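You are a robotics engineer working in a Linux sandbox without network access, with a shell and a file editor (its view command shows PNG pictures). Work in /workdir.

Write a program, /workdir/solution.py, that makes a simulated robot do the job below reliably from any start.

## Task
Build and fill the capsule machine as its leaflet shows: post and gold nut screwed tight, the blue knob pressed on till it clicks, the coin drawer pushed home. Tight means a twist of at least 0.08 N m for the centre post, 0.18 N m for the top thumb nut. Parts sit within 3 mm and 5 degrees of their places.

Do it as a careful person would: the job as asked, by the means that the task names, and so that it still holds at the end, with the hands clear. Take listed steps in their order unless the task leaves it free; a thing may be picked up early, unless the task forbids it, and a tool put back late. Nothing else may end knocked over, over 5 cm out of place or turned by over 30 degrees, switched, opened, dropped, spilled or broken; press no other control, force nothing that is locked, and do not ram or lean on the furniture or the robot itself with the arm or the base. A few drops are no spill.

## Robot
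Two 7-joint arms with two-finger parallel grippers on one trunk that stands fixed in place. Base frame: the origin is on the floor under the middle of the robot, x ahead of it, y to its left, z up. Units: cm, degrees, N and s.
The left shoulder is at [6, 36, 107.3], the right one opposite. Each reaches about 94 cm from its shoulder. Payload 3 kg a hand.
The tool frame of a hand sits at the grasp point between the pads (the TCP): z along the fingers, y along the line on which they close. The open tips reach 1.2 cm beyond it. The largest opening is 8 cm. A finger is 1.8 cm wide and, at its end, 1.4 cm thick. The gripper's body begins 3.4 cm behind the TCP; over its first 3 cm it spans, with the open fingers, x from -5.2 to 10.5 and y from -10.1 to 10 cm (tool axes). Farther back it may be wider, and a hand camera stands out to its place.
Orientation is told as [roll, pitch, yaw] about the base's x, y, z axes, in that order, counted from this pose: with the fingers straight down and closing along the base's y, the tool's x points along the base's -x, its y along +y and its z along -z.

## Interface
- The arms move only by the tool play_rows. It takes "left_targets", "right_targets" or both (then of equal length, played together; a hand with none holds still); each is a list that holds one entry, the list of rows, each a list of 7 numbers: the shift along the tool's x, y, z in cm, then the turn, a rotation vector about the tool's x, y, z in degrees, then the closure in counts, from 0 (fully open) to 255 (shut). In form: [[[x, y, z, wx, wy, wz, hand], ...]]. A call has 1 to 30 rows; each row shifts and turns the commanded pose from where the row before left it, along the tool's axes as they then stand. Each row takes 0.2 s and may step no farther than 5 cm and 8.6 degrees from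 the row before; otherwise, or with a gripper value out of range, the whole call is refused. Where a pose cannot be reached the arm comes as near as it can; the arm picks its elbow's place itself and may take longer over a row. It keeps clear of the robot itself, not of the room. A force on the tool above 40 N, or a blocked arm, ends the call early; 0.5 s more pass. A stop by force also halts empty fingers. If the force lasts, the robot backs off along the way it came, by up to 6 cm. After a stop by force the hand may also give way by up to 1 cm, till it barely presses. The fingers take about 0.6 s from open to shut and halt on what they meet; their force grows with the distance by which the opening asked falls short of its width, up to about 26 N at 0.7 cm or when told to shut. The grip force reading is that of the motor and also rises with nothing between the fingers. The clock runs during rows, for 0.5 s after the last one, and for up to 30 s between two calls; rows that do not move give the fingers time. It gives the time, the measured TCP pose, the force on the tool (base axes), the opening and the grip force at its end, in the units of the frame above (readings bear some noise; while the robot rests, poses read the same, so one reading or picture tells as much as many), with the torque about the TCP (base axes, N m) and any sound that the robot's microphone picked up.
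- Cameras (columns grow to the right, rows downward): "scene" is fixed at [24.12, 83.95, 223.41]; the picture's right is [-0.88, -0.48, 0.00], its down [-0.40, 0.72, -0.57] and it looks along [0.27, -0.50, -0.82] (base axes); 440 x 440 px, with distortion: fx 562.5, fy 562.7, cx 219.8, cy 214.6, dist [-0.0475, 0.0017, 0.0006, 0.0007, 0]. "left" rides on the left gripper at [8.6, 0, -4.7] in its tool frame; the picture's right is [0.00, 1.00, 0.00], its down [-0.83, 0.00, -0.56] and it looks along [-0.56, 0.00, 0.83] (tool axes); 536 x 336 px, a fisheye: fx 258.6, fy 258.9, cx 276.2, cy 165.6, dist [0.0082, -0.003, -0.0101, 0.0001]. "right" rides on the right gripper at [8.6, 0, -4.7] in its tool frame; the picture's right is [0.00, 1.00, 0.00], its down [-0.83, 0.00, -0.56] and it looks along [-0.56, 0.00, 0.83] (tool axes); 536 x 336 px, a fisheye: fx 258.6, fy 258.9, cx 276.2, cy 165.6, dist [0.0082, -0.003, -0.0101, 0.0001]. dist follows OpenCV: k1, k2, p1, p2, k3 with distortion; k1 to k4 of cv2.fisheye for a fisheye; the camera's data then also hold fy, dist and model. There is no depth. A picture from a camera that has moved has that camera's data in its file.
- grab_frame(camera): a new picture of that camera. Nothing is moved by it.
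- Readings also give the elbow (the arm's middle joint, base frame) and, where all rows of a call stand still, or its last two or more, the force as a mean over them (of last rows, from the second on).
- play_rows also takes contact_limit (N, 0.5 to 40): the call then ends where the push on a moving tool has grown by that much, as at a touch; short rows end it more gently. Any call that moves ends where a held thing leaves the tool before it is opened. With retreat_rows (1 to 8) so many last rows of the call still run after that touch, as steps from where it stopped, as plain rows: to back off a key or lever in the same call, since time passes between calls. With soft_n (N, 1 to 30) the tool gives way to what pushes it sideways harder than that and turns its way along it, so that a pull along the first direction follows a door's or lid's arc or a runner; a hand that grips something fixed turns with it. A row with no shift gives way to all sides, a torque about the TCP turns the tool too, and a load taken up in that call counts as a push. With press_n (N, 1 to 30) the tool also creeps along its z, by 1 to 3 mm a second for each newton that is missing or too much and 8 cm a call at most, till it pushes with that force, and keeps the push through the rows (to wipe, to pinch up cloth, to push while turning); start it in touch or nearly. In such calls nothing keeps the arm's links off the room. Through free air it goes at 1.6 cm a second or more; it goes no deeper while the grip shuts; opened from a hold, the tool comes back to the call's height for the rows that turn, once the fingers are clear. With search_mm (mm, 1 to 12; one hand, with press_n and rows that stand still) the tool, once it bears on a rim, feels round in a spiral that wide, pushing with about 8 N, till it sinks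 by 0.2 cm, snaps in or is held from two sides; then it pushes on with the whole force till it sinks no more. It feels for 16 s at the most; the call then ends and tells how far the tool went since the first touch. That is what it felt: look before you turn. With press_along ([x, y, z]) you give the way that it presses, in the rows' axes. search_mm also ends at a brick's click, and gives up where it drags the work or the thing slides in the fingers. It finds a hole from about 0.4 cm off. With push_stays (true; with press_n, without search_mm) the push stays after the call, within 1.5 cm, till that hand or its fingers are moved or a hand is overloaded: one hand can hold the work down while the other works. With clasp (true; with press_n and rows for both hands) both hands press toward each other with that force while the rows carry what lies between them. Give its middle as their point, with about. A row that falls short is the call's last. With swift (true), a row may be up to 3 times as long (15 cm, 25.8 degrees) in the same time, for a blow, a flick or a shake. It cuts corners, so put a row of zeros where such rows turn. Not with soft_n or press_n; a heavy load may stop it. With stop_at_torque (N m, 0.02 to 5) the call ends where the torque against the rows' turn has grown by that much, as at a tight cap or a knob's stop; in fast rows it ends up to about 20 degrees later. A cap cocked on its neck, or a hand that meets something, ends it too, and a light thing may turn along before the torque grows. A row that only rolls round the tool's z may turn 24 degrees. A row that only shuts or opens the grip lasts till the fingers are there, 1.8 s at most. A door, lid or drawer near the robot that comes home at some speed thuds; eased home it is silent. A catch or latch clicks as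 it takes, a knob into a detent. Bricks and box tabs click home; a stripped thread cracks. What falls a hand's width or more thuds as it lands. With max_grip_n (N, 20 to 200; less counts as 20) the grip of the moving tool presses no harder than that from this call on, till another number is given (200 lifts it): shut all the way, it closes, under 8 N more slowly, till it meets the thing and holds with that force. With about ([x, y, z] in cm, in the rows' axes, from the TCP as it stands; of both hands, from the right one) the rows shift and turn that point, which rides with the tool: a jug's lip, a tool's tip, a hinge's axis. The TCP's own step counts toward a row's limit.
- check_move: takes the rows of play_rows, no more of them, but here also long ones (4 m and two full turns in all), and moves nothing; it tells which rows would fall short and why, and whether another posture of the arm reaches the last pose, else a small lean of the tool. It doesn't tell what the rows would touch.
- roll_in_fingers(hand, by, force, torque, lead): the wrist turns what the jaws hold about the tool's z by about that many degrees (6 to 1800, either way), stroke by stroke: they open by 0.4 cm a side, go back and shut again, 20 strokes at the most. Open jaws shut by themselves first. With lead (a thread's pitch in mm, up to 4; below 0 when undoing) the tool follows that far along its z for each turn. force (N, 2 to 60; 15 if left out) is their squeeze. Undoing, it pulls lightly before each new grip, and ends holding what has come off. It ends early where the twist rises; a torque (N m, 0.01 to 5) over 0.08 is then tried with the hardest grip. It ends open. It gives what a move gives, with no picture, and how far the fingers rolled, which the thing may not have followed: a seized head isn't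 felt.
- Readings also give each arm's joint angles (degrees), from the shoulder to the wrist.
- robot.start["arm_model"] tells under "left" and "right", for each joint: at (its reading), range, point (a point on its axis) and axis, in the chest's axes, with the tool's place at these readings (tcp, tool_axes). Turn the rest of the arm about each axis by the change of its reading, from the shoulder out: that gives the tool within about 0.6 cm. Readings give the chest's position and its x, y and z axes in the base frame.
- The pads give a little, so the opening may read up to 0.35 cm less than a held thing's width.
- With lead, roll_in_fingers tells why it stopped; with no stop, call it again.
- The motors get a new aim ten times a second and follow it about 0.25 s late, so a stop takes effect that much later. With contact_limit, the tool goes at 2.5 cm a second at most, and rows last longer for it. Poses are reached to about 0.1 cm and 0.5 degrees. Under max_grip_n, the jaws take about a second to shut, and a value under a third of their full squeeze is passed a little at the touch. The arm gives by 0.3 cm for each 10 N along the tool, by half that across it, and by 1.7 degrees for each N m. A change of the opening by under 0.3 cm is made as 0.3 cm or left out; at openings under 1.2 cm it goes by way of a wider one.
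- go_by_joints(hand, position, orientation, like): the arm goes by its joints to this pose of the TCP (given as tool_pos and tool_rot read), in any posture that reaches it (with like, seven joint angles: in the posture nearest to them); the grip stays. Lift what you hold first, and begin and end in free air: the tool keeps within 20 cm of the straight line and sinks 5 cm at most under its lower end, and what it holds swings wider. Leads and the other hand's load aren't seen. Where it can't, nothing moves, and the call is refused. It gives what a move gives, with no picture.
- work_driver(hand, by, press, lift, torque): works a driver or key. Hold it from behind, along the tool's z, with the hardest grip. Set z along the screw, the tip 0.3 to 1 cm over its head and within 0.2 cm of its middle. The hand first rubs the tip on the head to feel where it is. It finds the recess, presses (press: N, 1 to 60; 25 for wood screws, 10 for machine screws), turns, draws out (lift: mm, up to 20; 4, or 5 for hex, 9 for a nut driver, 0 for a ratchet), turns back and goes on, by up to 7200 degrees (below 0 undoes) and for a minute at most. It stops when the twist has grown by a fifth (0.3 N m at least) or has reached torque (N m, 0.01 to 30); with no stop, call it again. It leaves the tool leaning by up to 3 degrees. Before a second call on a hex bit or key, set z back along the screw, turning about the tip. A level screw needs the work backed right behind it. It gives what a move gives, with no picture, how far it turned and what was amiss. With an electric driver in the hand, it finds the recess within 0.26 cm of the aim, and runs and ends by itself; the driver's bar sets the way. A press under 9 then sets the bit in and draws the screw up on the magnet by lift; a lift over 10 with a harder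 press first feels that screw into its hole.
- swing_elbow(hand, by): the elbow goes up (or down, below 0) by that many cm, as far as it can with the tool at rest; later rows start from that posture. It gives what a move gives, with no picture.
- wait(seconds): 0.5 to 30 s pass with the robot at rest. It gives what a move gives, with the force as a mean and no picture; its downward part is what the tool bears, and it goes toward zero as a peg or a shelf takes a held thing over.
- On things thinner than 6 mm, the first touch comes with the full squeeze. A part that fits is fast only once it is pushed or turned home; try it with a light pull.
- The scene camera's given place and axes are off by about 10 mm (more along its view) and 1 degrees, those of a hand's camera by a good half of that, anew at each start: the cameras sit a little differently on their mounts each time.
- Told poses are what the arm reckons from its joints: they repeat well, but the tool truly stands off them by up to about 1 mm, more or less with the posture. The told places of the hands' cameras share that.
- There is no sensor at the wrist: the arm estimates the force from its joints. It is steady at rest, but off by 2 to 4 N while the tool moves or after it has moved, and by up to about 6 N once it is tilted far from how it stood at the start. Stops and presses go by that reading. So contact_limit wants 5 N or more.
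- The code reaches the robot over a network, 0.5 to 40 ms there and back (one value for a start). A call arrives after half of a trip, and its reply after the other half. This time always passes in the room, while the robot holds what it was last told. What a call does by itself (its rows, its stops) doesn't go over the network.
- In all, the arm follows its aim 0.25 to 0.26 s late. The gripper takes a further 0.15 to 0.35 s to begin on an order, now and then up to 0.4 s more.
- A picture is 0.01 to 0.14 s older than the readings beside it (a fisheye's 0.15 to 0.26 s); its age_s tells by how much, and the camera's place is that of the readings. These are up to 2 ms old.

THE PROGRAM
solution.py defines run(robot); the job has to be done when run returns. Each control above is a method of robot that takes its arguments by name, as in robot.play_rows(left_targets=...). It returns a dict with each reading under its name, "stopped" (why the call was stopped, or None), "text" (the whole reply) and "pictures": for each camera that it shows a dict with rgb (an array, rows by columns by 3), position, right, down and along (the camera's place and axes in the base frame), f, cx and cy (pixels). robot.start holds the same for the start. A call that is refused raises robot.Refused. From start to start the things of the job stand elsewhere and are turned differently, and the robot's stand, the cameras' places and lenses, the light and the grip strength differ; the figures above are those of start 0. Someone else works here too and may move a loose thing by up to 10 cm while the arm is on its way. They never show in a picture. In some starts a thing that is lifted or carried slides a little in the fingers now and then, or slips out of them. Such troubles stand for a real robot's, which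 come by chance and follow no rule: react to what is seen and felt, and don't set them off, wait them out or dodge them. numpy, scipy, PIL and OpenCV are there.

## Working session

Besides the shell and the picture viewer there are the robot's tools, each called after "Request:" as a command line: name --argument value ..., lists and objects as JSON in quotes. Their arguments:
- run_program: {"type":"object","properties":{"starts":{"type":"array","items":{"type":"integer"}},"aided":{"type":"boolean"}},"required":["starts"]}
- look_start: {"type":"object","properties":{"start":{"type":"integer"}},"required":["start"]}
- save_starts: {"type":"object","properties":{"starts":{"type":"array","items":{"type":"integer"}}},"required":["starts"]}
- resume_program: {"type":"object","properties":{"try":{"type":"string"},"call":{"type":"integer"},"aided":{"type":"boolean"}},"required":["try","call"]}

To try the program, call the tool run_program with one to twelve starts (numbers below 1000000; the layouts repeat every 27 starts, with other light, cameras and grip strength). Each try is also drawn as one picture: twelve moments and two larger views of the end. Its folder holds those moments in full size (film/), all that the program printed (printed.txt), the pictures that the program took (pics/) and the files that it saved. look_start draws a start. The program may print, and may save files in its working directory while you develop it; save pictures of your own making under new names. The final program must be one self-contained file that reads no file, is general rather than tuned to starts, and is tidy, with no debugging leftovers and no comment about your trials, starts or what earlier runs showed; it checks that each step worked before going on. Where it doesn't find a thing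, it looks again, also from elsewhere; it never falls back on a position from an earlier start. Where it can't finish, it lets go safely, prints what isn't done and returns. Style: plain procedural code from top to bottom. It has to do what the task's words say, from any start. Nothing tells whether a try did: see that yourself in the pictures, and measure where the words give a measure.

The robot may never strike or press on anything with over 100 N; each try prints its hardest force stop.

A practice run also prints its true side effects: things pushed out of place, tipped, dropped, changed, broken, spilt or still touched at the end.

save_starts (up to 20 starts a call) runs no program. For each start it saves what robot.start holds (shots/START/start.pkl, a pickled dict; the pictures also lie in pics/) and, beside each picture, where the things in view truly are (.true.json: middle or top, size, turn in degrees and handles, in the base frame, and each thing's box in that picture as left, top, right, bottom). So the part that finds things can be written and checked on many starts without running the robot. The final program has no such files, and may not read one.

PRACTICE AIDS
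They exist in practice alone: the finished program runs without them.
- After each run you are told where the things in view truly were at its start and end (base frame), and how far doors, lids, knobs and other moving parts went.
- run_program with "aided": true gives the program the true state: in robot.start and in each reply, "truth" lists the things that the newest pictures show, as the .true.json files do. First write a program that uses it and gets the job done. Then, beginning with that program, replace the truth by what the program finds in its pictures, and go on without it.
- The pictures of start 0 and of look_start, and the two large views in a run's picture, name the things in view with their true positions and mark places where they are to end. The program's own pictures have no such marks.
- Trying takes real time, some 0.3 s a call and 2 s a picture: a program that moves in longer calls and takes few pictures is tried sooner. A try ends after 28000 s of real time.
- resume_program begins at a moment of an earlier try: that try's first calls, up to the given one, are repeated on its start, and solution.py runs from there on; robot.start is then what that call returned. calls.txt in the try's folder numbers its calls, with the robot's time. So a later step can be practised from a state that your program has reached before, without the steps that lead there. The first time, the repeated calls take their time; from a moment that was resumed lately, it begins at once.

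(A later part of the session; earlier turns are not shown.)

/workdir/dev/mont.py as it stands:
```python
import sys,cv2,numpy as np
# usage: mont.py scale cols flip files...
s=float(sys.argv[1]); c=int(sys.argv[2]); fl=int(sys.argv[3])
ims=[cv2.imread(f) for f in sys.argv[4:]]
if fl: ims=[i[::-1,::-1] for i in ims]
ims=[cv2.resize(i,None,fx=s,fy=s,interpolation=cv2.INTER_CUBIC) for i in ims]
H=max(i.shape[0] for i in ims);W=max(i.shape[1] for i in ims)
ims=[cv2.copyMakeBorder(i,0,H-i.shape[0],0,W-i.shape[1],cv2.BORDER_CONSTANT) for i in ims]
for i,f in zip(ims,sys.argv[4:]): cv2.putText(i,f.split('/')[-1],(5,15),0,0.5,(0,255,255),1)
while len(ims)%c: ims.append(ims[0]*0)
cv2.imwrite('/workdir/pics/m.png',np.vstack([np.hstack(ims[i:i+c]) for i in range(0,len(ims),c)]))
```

Request:
run_program --starts '[0]'

```text
start 0: the program ran to its end; ended at 170 s after 159 calls; force stops 0; side effects: none; picture: runs/005_start0/film.png
truly, at the start (base frame, cm): capsule machine base middle [75.0, -6.2, 78.8], turned -84.0 degrees; capsule wheel middle [71.7, 11.0, 75.2], turned -80.0 degrees; ring capsule middle [70.4, -18.9, 75.7], turned 118.0 degrees; ring capsule middle [72.0, -26.1, 75.7], turned -157.0 degrees; ring capsule middle [59.6, -16.2, 75.7], turned 82.0 degrees; ring capsule middle [64.6, -19.3, 75.7], turned 154.0 degrees; hopper tube middle [78.6, 23.7, 77.6], turned -91.0 degrees; hopper lid middle [82.6, -22.2, 75.9], turned -96.0 degrees; coin drawer middle [66.7, 26.6, 74.9], turned -80.0 degrees; centre post middle [90.3, 23.6, 78.9], turned -92.0 degrees; top thumb nut middle [88.9, 8.4, 74.9], turned -67.0 degrees; turn knob middle [78.5, 36.0, 74.9], turned -74.0 degrees; tall wire hoop middle [79.0, 42.6, 80.3], turned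 0.0 degrees; low wire hoop middle [79.0, 46.1, 78.5], turned 0.0 degrees; tall wire hoop middle [79.0, 50.2, 80.3], turned 0.0 degrees
truly, at the end (base frame, cm): capsule machine base middle [75.0, -6.2, 78.8], turned -84.0 degrees; capsule wheel middle [71.7, 11.0, 75.2], turned -80.0 degrees; ring capsule middle [70.4, -18.9, 75.7], turned 118.0 degrees; ring capsule middle [72.0, -26.1, 75.7], turned -157.0 degrees; ring capsule middle [59.6, -16.2, 75.7], turned 82.0 degrees; ring capsule middle [64.6, -19.3, 75.7], turned 154.0 degrees; hopper tube middle [78.6, 23.7, 77.6], turned -91.0 degrees; hopper lid middle [82.6, -22.2, 75.9], turned -96.0 degrees; coin drawer middle [66.7, 26.6, 74.9], turned -80.0 degrees; centre post middle [90.3, 23.6, 78.9], turned -92.0 degrees; top thumb nut middle [88.9, 8.4, 74.9], turned -67.0 degrees; turn knob middle [78.5, 36.0, 74.9], turned -74.0 degrees; post holder middle [90.3, 23.6, 75.0], turned -92.0 degrees; capsule machine leaflet middle [108.6, 2.2, 87.3], turned -88.0 degrees
```

```bash
cd /workdir/runs/005_start0; python3 ../../dev/mont.py 0.9 4 1 r?.png r??.png l?.png l??.png
```

```text
(no output)
```

View /workdir/pics/m.png

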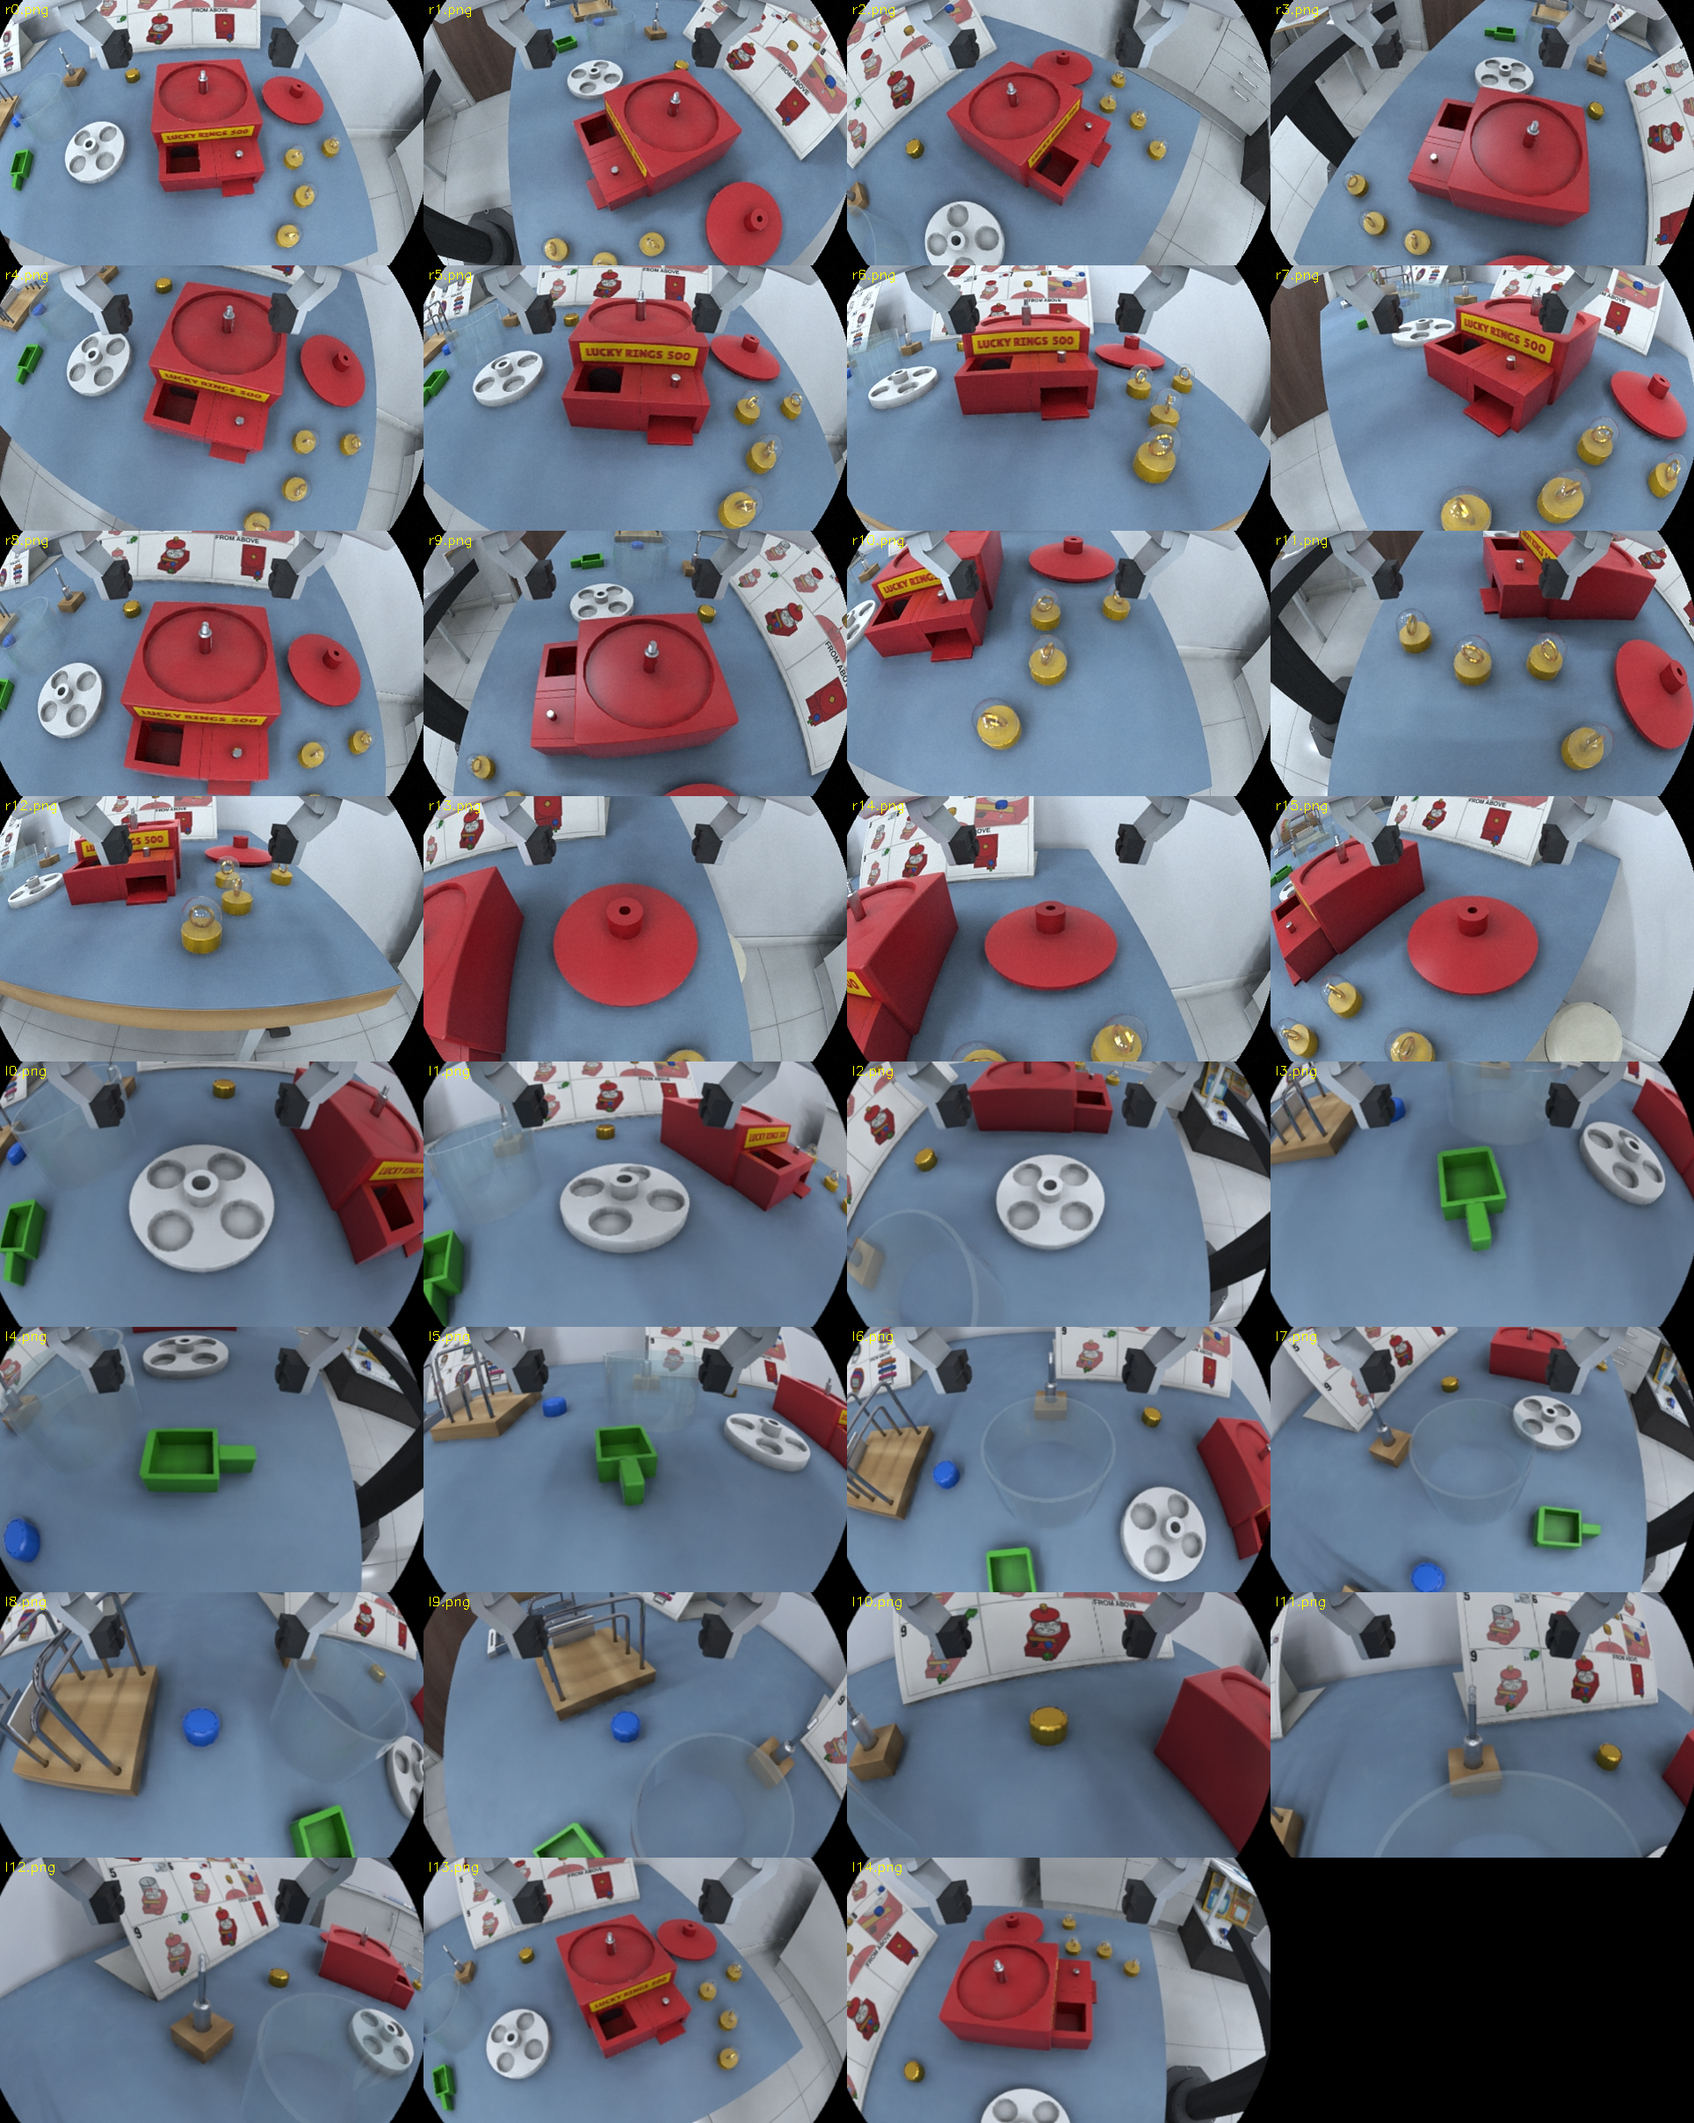

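```bash
cd /workdir; cat > dev/geo.py <<'EOF'
import numpy as np, cv2, pickle
from scipy.spatial.transform import Rotation as Rot
def load(path):
    pic,r,_=pickle.load(open(path,'rb'))
    R=np.array([pic['right'],pic['down'],pic['along']]).T
    U,_,Vt=np.linalg.svd(R)
    return dict(img=pic['rgb'].astype(np.float32),C=np.array(pic['position']),R=U@Vt,K=(pic['f'],pic['fy'],pic['cx'],pic['cy']),d=pic['dist'],r=r,name=path)
def cam(v,c):
    return v['C']+v['R']@c[:3], v['R']@Rot.from_rotvec(c[3:6],degrees=True).as_matrix()
def project(v,c,P):
    C,R=cam(v,c); q=(P-C)@R
    r=np.hypot(q[...,0],q[...,1])+1e-12; th=np.arctan2(r,q[...,2]); t2=th*th; k=v['d']
    s=th*(1+t2*(k[0]+t2*(k[1]+t2*(k[2]+t2*k[3]))))/r
    return np.stack([v['K'][0]*q[...,0]*s+v['K'][2],v['K'][1]*q[...,1]*s+v['K'][3]],-1)
def rays(v,c,uv):
    uv=np.asarray(uv,float); x=(uv[...,0]-v['K'][2])/v['K'][0]; y=(uv[...,1]-v['K'][3])/v['K'][1]
    rd=np.hypot(x,y)+1e-12; th=rd.copy(); k=v['d']
    for _ in range(8):
        t2=th*th; th=rd/(1+t2*(k[0]+t2*(k[1]+t2*(k[2]+t2*k[3]))))
    C,R=cam(v,c)
    return C,np.stack([x/rd*np.sin(th),y/rd*np.sin(th),np.cos(th)],-1)@R.T
def line(a,b,n):
    a=np.array(a,float);b=np.array(b,float);t=(np.arange(n)+0.5)/n
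    t=0.06+0.88*t
    return a+t[:,None]*(b-a),np.tile((b-a)/np.linalg.norm(b-a),(n,1))
def circle(x,y,z,r,n):
    a=np.arange(n)*2*np.pi/n
    return np.c_[x+r*np.cos(a),y+r*np.sin(a),z+0*a],np.c_[-np.sin(a),np.cos(a),0*a]
def sides(x,y,r,z0,z1,eye,n):
    d=np.array([eye[0]-x,eye[1]-y]);L=np.linalg.norm(d);a0=np.arctan2(d[1],d[0]);da=np.arccos(min(r/L,1))
    return [line([x+r*np.cos(a),y+r*np.sin(a),z0],[x+r*np.cos(a),y+r*np.sin(a),z1],n) for a in (a0+da,a0-da)]
def boxedges(lo,hi,n):
    out=[]
    for ax in range(3):
        o=[i for i in range(3) if i!=ax]
        for s in (lo,hi):
            for t in (lo,hi):
                a=[0]*3;a[o[0]]=s[o[0]];a[o[1]]=t[o[1]];b=list(a);a[ax]=lo[ax];b[ax]=hi[ax]
                out.append(line(a,b,n[ax]))
    return out
def hidden(P,eye,solids):
    D=eye-P; D=np.where(np.abs(D)<1e-9,1e-9,D); out=np.zeros(len(P),bool); e=0.03
    for s in solids:
        if len(s)==2:
            t0=(np.array(s[0])+e-P)/D;t1=(np.array(s[1])-e-P)/D
            a=np.minimum(t0,t1).max(1);b=np.maximum(t0,t1).min(1)
        else:
            x,y,r,z0,z1=s; px=P[:,0]-x;py=P[:,1]-y
            A=D[:,0]**2+D[:,1]**2;B=px*D[:,0]+py*D[:,1];Cc=px*px+py*py-(r-e)**2
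            q=B*B-A*Cc;sq=np.sqrt(np.maximum(q,0))
            t0=(z0+e-P[:,2])/D[:,2];t1=(z1-e-P[:,2])/D[:,2]
            a=np.maximum((-B-sq)/A,np.minimum(t0,t1));b=np.where(q>0,np.minimum((-B+sq)/A,np.maximum(t0,t1)),-1)
        out|=(a<b)&(b>0)&(a<1)
    return out
FM=np.zeros((336,536),np.uint8)
cv2.fillPoly(FM,[np.array([[95,336],[150,290],[140,275],[140,240],[200,240],[190,300],[150,336]]),np.array([[362,240],[420,240],[425,280],[480,336],[400,336],[360,305]])],1)
yy,xx=np.mgrid[:336,:536];FM[np.hypot(xx-276,yy-166)>262]=1;FM[:3]=1;FM[-3:]=1;FM[:,-3:]=1
def frame(p):
    return np.array([p['x'],p['y'],p['z']]),Rot.from_euler('z',p['yaw'],degrees=True).as_matrix()
def calv(p,v): return np.array([p.get(v['h']+str(i),0) for i in range(6)])
def pts(model,p,v,vis=False):
    o,R=frame(p);c=calv(p,v);eye=(cam(v,c)[0]-o)@R
    E,sol=model(p,eye)
    P=np.vstack([e[0] for e in E]);T=np.vstack([e[1] for e in E])
    uv=project(v,c,P@R.T+o)
    if not vis: return uv
    t=project(v,c,(P+0.01*T)@R.T+o)-uv;t/=np.linalg.norm(t,axis=1)[:,None]+1e-12
    ok=~hidden(P,eye,sol)
    ij=np.round(uv).astype(int);ins=(ij[:,0]>=0)&(ij[:,0]<536)&(ij[:,1]>=0)&(ij[:,1]<336)
    ok&=ins;ok[ok]&=FM[ij[ok,1],ij[ok,0]]==0
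    return uv,t,ok
def measure(v,uv,t,w):
    n=np.c_[-t[:,1],t[:,0]];s=np.arange(-w-1.5,w+1.51,0.5)
    prof=0
    for k in (-1.5,-0.5,0.5,1.5):
        q=(uv[:,None]+s[None,:,None]*n[:,None]+k*t[:,None]).astype(np.float32)
        prof=prof+cv2.remap(v['img'],q[...,0],q[...,1],cv2.INTER_CUBIC,borderMode=cv2.BORDER_REPLICATE)/4
    g=np.linalg.norm(prof[:,3:]+prof[:,2:-1]-prof[:,1:-2]-prof[:,:-3],axis=2)/2;ss=(s[3:]+s[:-3])/2
    pk=(g[:,1:-1]>=g[:,2:])&(g[:,1:-1]>g[:,:-2])
    sc=np.sqrt(g[:,1:-1])*pk*np.exp(-0.5*(ss[1:-1]/w)**2*2)
    i=sc.argmax(1)+1;k=np.arange(len(i));a,b,c=g[k,i-1],g[k,i],g[k,i+1]
    off=ss[i]+0.5*0.5*(a-c)/np.minimum(a-2*b+c,-1e-6)
    wt=np.clip((b-5)/20,0,1)*(sc.max(1)>0)
    return uv+off[:,None]*n,n,wt
def fit(model,p,free,views,ws=(8,5,3,2,1.5,1.5),prior={}):
    p=dict(p);p0=dict(p)
    for w in ws:
        M=[]
        for v in views:
            uv,t,ok=pts(model,p,v,True)
            M.append((ok,*measure(v,uv[ok],t[ok],w)) if ok.any() else None)
        def res(p): return np.concatenate([((pts(model,p,v)[m[0]]-m[1])*m[2]).sum(1) for v,m in zip(views,M) if m])
        wt=np.concatenate([m[3] for m in M if m]);r=res(p)
        J=np.stack([(res({**p,k:p.get(k,0)+1e-3})-r)/1e-3 for k in free],1)
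        x=np.zeros(len(free));L=np.array([0.3/prior.get(k,3)**2 for k in free]);d0=np.array([p.get(k,0)-p0.get(k,0) for k in free])
        for _ in range(8):
            e=r+J@x;W=wt/(1+(e/(0.25*w))**2)
            x=np.linalg.solve((J*W[:,None]).T@J+np.diag(L),-(J*W[:,None]).T@r-L*d0)
        for k,d in zip(free,x):p[k]=p.get(k,0)+d
    e=r+J@x;print('med res %.3f n %d'%(np.median(abs(e[wt>0.3])),(wt>0.3).sum()))
    return p
def overlay(model,p,views,size=560,cols=3,out='/workdir/pics/m.png'):
    ims=[]
    for v in views:
        uv,t,ok=pts(model,p,v,True);uv=uv[ok]
        c=(uv.min(0)+uv.max(0))/2;h=(uv.max(0)-uv.min(0)).max()/2+8;s=size/2/h
        A=np.array([[-s,0,size/2+s*c[0]],[0,-s,size/2+s*c[1]]])
        im=cv2.warpAffine(v['img'],A,(size,size),flags=cv2.INTER_CUBIC).clip(0,255).astype(np.uint8)[...,::-1].copy()
        for q in uv@A[:,:2].T+A[:,2]: cv2.circle(im,tuple(np.round(q*16).astype(int)),16,(0,255,0) if p.get('col',1) else (255,0,255),-1,cv2.LINE_AA,4)
        ims.append(im)
    while len(ims)%cols:ims.append(ims[0]*0)
    cv2.imwrite(out,np.vstack([np.hstack(ims[i:i+cols]) for i in range(0,len(ims),cols)]))
def V(n,run='005_start0'):
    v=load(f'/workdir/runs/{run}/{n}.pkl');v['h']=n[0];return v
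def pr(p): print({k:round(float(x),3) for k,x in p.items()})
EOF
cat > dev/g1.py <<'EOF'
from geo import *
def base(p,eye):
    a,H,f,w,h=p['a'],p['H'],p['f'],p['w'],p['h']
    B=[([-p['a2'],-a,0],[p['a3'],a,H]),([f,-w,0],[-p['a2']+0.1,w,h]),([p['lip'],p['l0'],p['lz0']],[f+0.1,p['l1'],p['lz']])]
    E=boxedges(*B[0],(14,14,6))+[e for i,e in enumerate(boxedges(*B[1],(6,14,5))) if i not in (5,7,10,11)]+[e for i,e in enumerate(boxedges(*B[2],(3,5,1))) if i in (1,3,6)]
    E+=[circle(0,0,H,p['rr'],60),circle(0,0,p['az'],p['ar'],8),circle(p['px'],p['py'],p['pz'],p['pr'],12)]+sides(0,0,p['ar'],H,p['az'],eye,4)+sides(0,0,p['sr'],p['az']+0.3,p['sz'],eye,2)+sides(p['px'],p['py'],p['pr'],h,p['pz'],eye,2)
    c=[(p['c0'],p['c2']),(p['c0'],p['c3']),(p['c1'],p['c3']),(p['c1'],p['c2'])]
    E+=[line([*c[i],h],[*c[i-1],h],5) for i in range(4)]
    c=[(-p['y0'],p['y1']),(-p['y0'],p['y2']),(p['y0'],p['y2']),(p['y0'],p['y1'])]
    if eye[0]<-8: E+=[line([-p['a2']-0.02,*c[i]],[-p['a2']-0.02,*c[i-1]],8 if i%2==0 else 3) for i in range(4)]
    else: E+=[line([0,0,1],[0,1,1],22)]
    if eye[0]<f-1: E+=[line([f,p['s0'],p['lz']+0.1],[f,p['s0'],p['sz1']],3),line([f,p['s1'],p['lz']+0.1],[f,p['s1'],p['sz1']],3),line([f,p['s0'],p['sz1']],[f,p['s1'],p['sz1']],5)]
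    else: E+=[line([0,0,1],[0,1,1],11)]
    return E,B+[(0,0,p['ar'],H,p['az'])]
p=dict(x=78.13,y=-5.87,z=74,yaw=6,a=6.7,a2=6.7,a3=6.7,H=6.8,f=-11.5,w=6.2,h=4,lip=-13,l0=-5.4,l1=-1.2,lz0=0.3,lz=0.6,rr=5.9,az=8.6,ar=0.6,sr=0.3,sz=9.55,px=-9.2,py=-3.3,pz=5,pr=0.4,c0=-10.8,c1=-7,c2=1.5,c3=5.4,y0=5.5,y1=4.5,y2=6.3,s0=-5.4,s1=-1.2,sz1=2.6)
if __name__=='__main__':
    vs=[V('r%d'%i) for i in range(10)]
    cal=['r%d'%i for i in range(6)]
    p=fit(base,p,cal+['x','y','yaw'],vs,ws=(14,10,8,5))
    p=fit(base,p,cal+['x','y','yaw','H','f','w','h','rr','lip'],vs,ws=(8,5,5,3))
    pr(p);pickle.dump(p,open('base1.pkl','wb'))
    overlay(base,p,[vs[i] for i in (1,5,6,7,8,9)],640)
EOF
cd dev; time python3 g1.py
```

```text
med res 0.613 n 2356
med res 0.355 n 2339
{'x': 78.081, 'y': -5.934, 'z': 74.0, 'yaw': 6.051, 'a': 6.7, 'a2': 6.7, 'a3': 6.7, 'H': 6.806, 'f': -11.59, 'w': 6.207, 'h': 4.11, 'lip': -13.011, 'l0': -5.4, 'l1': -1.2, 'lz0': 0.3, 'lz': 0.6, 'rr': 6.038, 'az': 8.6, 'ar': 0.6, 'sr': 0.3, 'sz': 9.55, 'px': -9.2, 'py': -3.3, 'pz': 5.0, 'pr': 0.4, 'c0': -10.8, 'c1': -7.0, 'c2': 1.5, 'c3': 5.4, 'y0': 5.5, 'y1': 4.5, 'y2': 6.3, 's0': -5.4, 's1': -1.2, 'sz1': 2.6, 'r0': -0.373, 'r1': -0.466, 'r2': -1.107, 'r3': -0.723, 'r4': 0.316, 'r5': -0.087}
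real	0m1.711s
user	0m1.774s
sys	0m0.092s
```

View /workdir/pics/m.png

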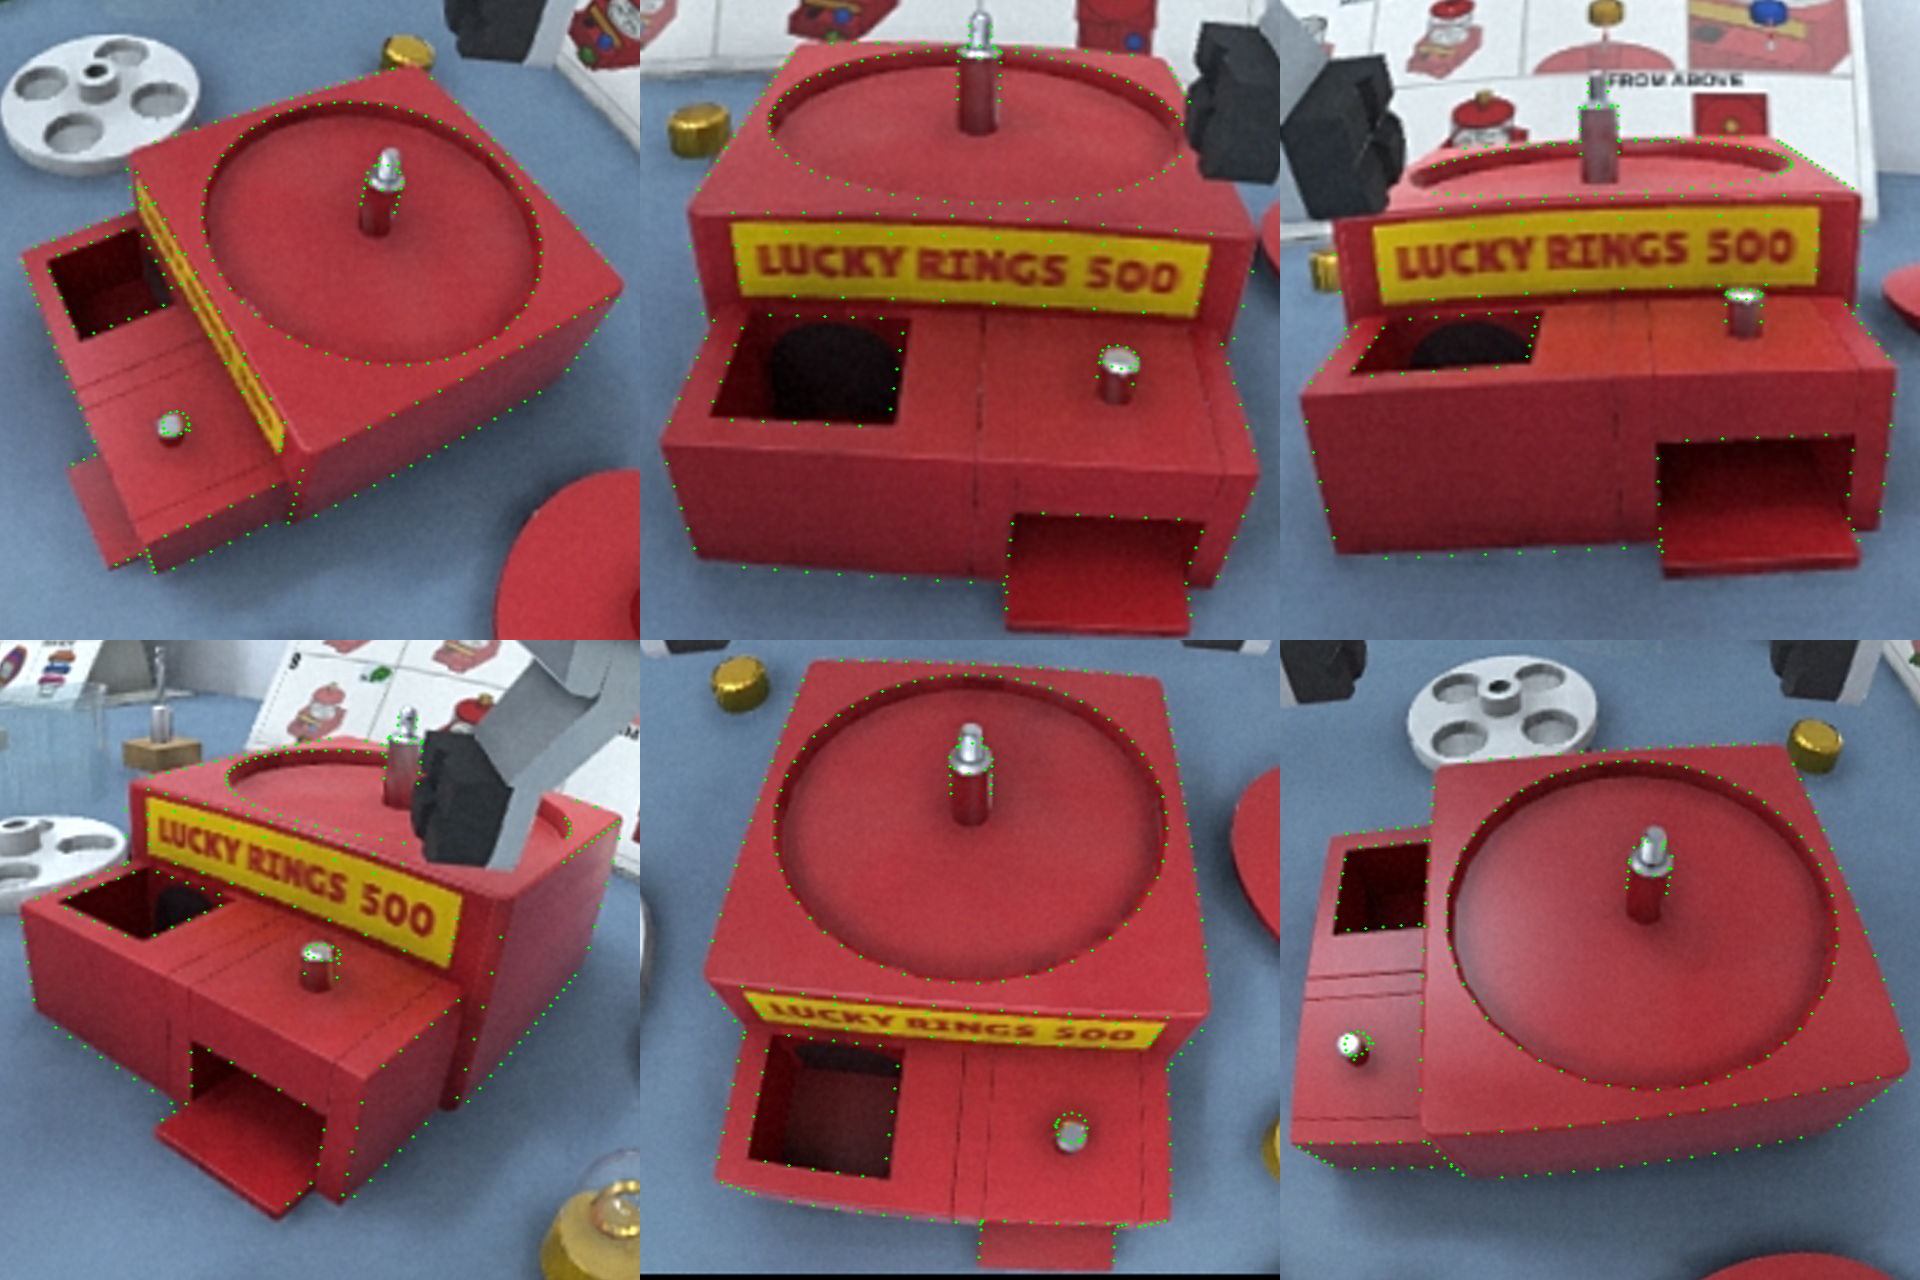

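```bash
cd /workdir/dev; sed -i 's/E=boxedges(\*B\[0\],(14,14,6))+/E=boxedges(*B[0],(14,14,6))[:8]+/; s/if i in (1,3,6)\]/if i in (1,3,4,6)]/' g1.py; cat > g2.py <<'EOF'
from g1 import *
p=pickle.load(open('base1.pkl','rb'))
p.update(lz0=0,lz=0.3,py=-3.2,px=-9.25,pz=5.0,y0=5.55,y1=4.35,y2=6.25)
vs=[V('r%d'%i) for i in list(range(12))+[13,14,15]]
free=[k for k in p if k not in('sz','lz0','a3')]
p=fit(base,p,free,vs,ws=(3,3,2,2,1.5,1.5,1.5))
pr(p)
q=dict(p,l0=0,l1=0)
pickle.dump(p,open('base2.pkl','wb'))
overlay(base,p,[vs[i] for i in (5,6,8)],640)
EOF
sed -i "s/'l0'/'la'/g; s/'l1'/'lb'/g; s/l0=-5.4,l1=-1.2/la=-5.4,lb=-1.2/" g1.py; python3 g1.py >/dev/null; python3 g2.py
cat > g3.py <<'EOF'
from geo import *
from g1 import base
pb=pickle.load(open('base2.pkl','rb'))
vs=[V('l%d'%i) for i in (13,14,0,1,2,10,12)]
cal=['l%d'%i for i in range(6)]
p=fit(base,pb,cal,vs,ws=(14,10,8,5,3,2));p=fit(base,p,cal+['x','y','z','yaw'],vs,ws=(3,2,1.5)); pr({k:p[k] for k in cal+['x','y','z','yaw']})
C={k:p[k] for k in cal+['r%d'%i for i in range(6)]};C['z']=p['z']
pickle.dump(C,open('cal.pkl','wb'))
def wheel(p,eye):
    E=[circle(0,0,p['h'],p['R'],48),circle(0,0,0,p['R'],48),circle(0,0,p['H'],p['hr'],20),circle(0,0,p['H'],p['hi'],16)]+sides(0,0,p['hr'],p['h'],p['H'],eye,3)
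    for s in (-1,1):
        for t in (-1,1): E.append(circle(s*p['d'],t*p['d'],p['h'],p['pr'],16))
    return E,[(0,0,p['R'],0,p['h']),(0,0,p['hr'],0,p['H'])]
def lid(p,eye):
    E=[circle(0,0,p['h'],p['R'],48),circle(0,0,p['h0'],p['R'],48),circle(0,0,p['H'],p['hr'],20),circle(0,0,p['H'],p['hi'],16),circle(0,0,p['hb'],p['hr'],20)]+sides(0,0,p['hr'],p['hb'],p['H'],eye,3)
    return E,[(0,0,p['R'],p['h0'],p['h']),(0,0,p['hr'],0,p['H'])]
def cyl(p,eye):
    return [circle(0,0,p['H'],p['R'],24),circle(0,0,0,p['R'],24)]+sides(0,0,p['R'],0,p['H'],eye,4),[(0,0,p['R'],0,p['H'])]
def tube(p,eye):
    return [circle(0,0,p['H'],p['R'],60),circle(0,0,p['H'],p['Ri'],60)],[]
def drawer(p,eye):
    B=[([p['b0'],-p['w'],0],[p['b1'],p['w'],p['H']]),([p['h0'],-p['hw'],p['hz0']],[p['b0']+0.1,p['hw'],p['hz1']])]
    c=[(p['b0']+p['t'],p['t']-p['w']),(p['b0']+p['t'],p['w']-p['t']),(p['b1']-p['t'],p['w']-p['t']),(p['b1']-p['t'],p['t']-p['w'])]
    return boxedges(*B[0],(8,8,4))+[e for i,e in enumerate(boxedges(*B[1],(5,3,3))) if i not in (5,7,10,11)]+[line([*c[i],p['H']],[*c[i-1],p['H']],6) for i in range(4)],B
def post(p,eye):
    B=([-p['w'],-p['w'],0],[p['w'],p['w'],p['h']])
    return boxedges(*B,(6,6,3))+[circle(0,0,p['sz'],p['sr'],12),circle(0,0,p['H'],p['rr'],8)]+sides(0,0,p['sr'],p['h'],p['sz'],eye,5)+sides(0,0,p['rr'],p['sz'],p['H'],eye,10),[B,(0,0,p['sr'],0,p['sz']),(0,0,p['rr'],0,p['H'])]
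if __name__=='__main__':
  ims=[]
  for m,q,names,fix in [(wheel,dict(x=71.7,y=11,yaw=10,R=5.3,h=1.2,H=2.5,hr=1.2,hi=0.65,d=2.4,pr=1.45),'l0 l1 l2 r2 r4 r8',''),
   (lid,dict(x=82.6,y=-22.2,yaw=0,R=6,h=0.9,h0=0.5,H=3.9,hr=1.2,hi=0.4,hb=2.3),'r13 r14 r15 r1','yaw'),
   (cyl,dict(x=64.6,y=-19.3,yaw=0,R=1.35,H=1.3),'r10 r11 r6 r7 r5','yaw'),
   (cyl,dict(x=88.9,y=8.4,yaw=0,R=1.5,H=1.8),'l10 l11 l12','yaw'),
   (cyl,dict(x=78.5,y=36,yaw=0,R=1.6,H=1.8),'l8 l9 l6','yaw'),
   (tube,dict(x=78.6,y=23.7,yaw=0,R=5.8,Ri=5.5,H=7.2),'l6 l7 l9','yaw'),
   (drawer,dict(x=66.7,y=26.6,yaw=10,b0=-1.3,b1=3.7,w=2.05,H=1.9,h0=-3.7,hw=0.5,hz0=0.3,hz1=1.7,t=0.3),'l3 l4 l5','b1'),
   (post,dict(x=90.3,y=23.6,yaw=-2,w=2.2,h=2,sz=4.5,sr=0.8,rr=0.3,H=9.4),'l12 l11 l6 l7','')]:
    vs=[V(n) for n in names.split()]
    r=fit(m,{**C,**q},[k for k in q if k not in fix.split()],vs,ws=(4,3,3,2,2,1.5),prior={k:0.3 for k in q if k!='yaw'})
    print(m.__name__);pr({k:r[k] for k in q})
    overlay(m,dict(r,col=m!=drawer),vs[:2],440,2);ims.append(cv2.imread('/workdir/pics/m.png'))
  cv2.imwrite('/workdir/pics/m.png',np.vstack([np.hstack(ims[i:i+2]) for i in range(0,8,2)]))
EOF
python3 g3.py
```

```text
med res 0.216 n 2855
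{'x': 78.06, 'y': -5.942, 'z': 74.101, 'yaw': 5.964, 'a': 6.631, 'a2': 6.674, 'a3': 6.7, 'H': 6.656, 'f': -11.535, 'w': 6.164, 'h': 3.967, 'lip': -12.945, 'la': -5.43, 'lb': -1.172, 'lz0': 0.0, 'lz': 0.158, 'rr': 6.003, 'az': 8.377, 'ar': 0.59, 'sr': 0.296, 'sz': 9.55, 'px': -9.373, 'py': -3.289, 'pz': 4.847, 'pr': 0.374, 'c0': -10.738, 'c1': -7.006, 'c2': 1.333, 'c3': 5.295, 'y0': 5.509, 'y1': 4.307, 'y2': 6.335, 's0': -5.387, 's1': -1.162, 'sz1': 2.394, 'r0': -0.334, 'r1': -0.543, 'r2': -0.905, 'r3': -0.858, 'r4': 0.207, 'r5': -0.066}
med res 0.369 n 1120
med res 0.298 n 1107
{'l0': -0.32, 'l1': -0.132, 'l2': 0.221, 'l3': -0.088, 'l4': 0.194, 'l5': -0.439, 'x': 78.166, 'y': -5.998, 'z': 74.018, 'yaw': 6.009}
med res 0.297 n 948
wheel
{'x': 71.694, 'y': 10.91, 'yaw': 9.89, 'R': 5.256, 'h': 1.225, 'H': 2.542, 'hr': 1.146, 'hi': 0.599, 'd': 2.389, 'pr': 1.511}
med res 0.164 n 441
lid
{'x': 82.582, 'y': -22.23, 'yaw': 0.0, 'R': 5.994, 'h': 1.143, 'h0': 0.8, 'H': 3.941, 'hr': 1.293, 'hi': 0.386, 'hb': 2.151}
med res 0.345 n 221
cyl
{'x': 64.598, 'y': -19.307, 'yaw': 0.0, 'R': 1.388, 'H': 1.26}
med res 0.326 n 135
cyl
{'x': 88.945, 'y': 8.245, 'yaw': 0.0, 'R': 1.429, 'H': 1.572}
med res 0.288 n 134
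cyl
{'x': 78.546, 'y': 35.974, 'yaw': 0.0, 'R': 1.52, 'H': 1.567}
med res 0.216 n 148
tube
{'x': 78.707, 'y': 23.607, 'yaw': 0.0, 'R': 5.788, 'Ri': 5.486, 'H': 7.194}
med res 0.224 n 258
drawer
{'x': 66.789, 'y': 26.527, 'yaw': 9.923, 'b0': -1.189, 'b1': 3.7, 'w': 2.024, 'H': 1.829, 'h0': -3.582, 'hw': 0.569, 'hz0': -0.071, 'hz1': 1.814, 't': 0.339}
med res 0.221 n 272
post
{'x': 90.347, 'y': 23.538, 'yaw': -1.536, 'w': 2.181, 'h': 1.946, 'sz': 4.681, 'sr': 0.762, 'rr': 0.277, 'H': 9.246}
```

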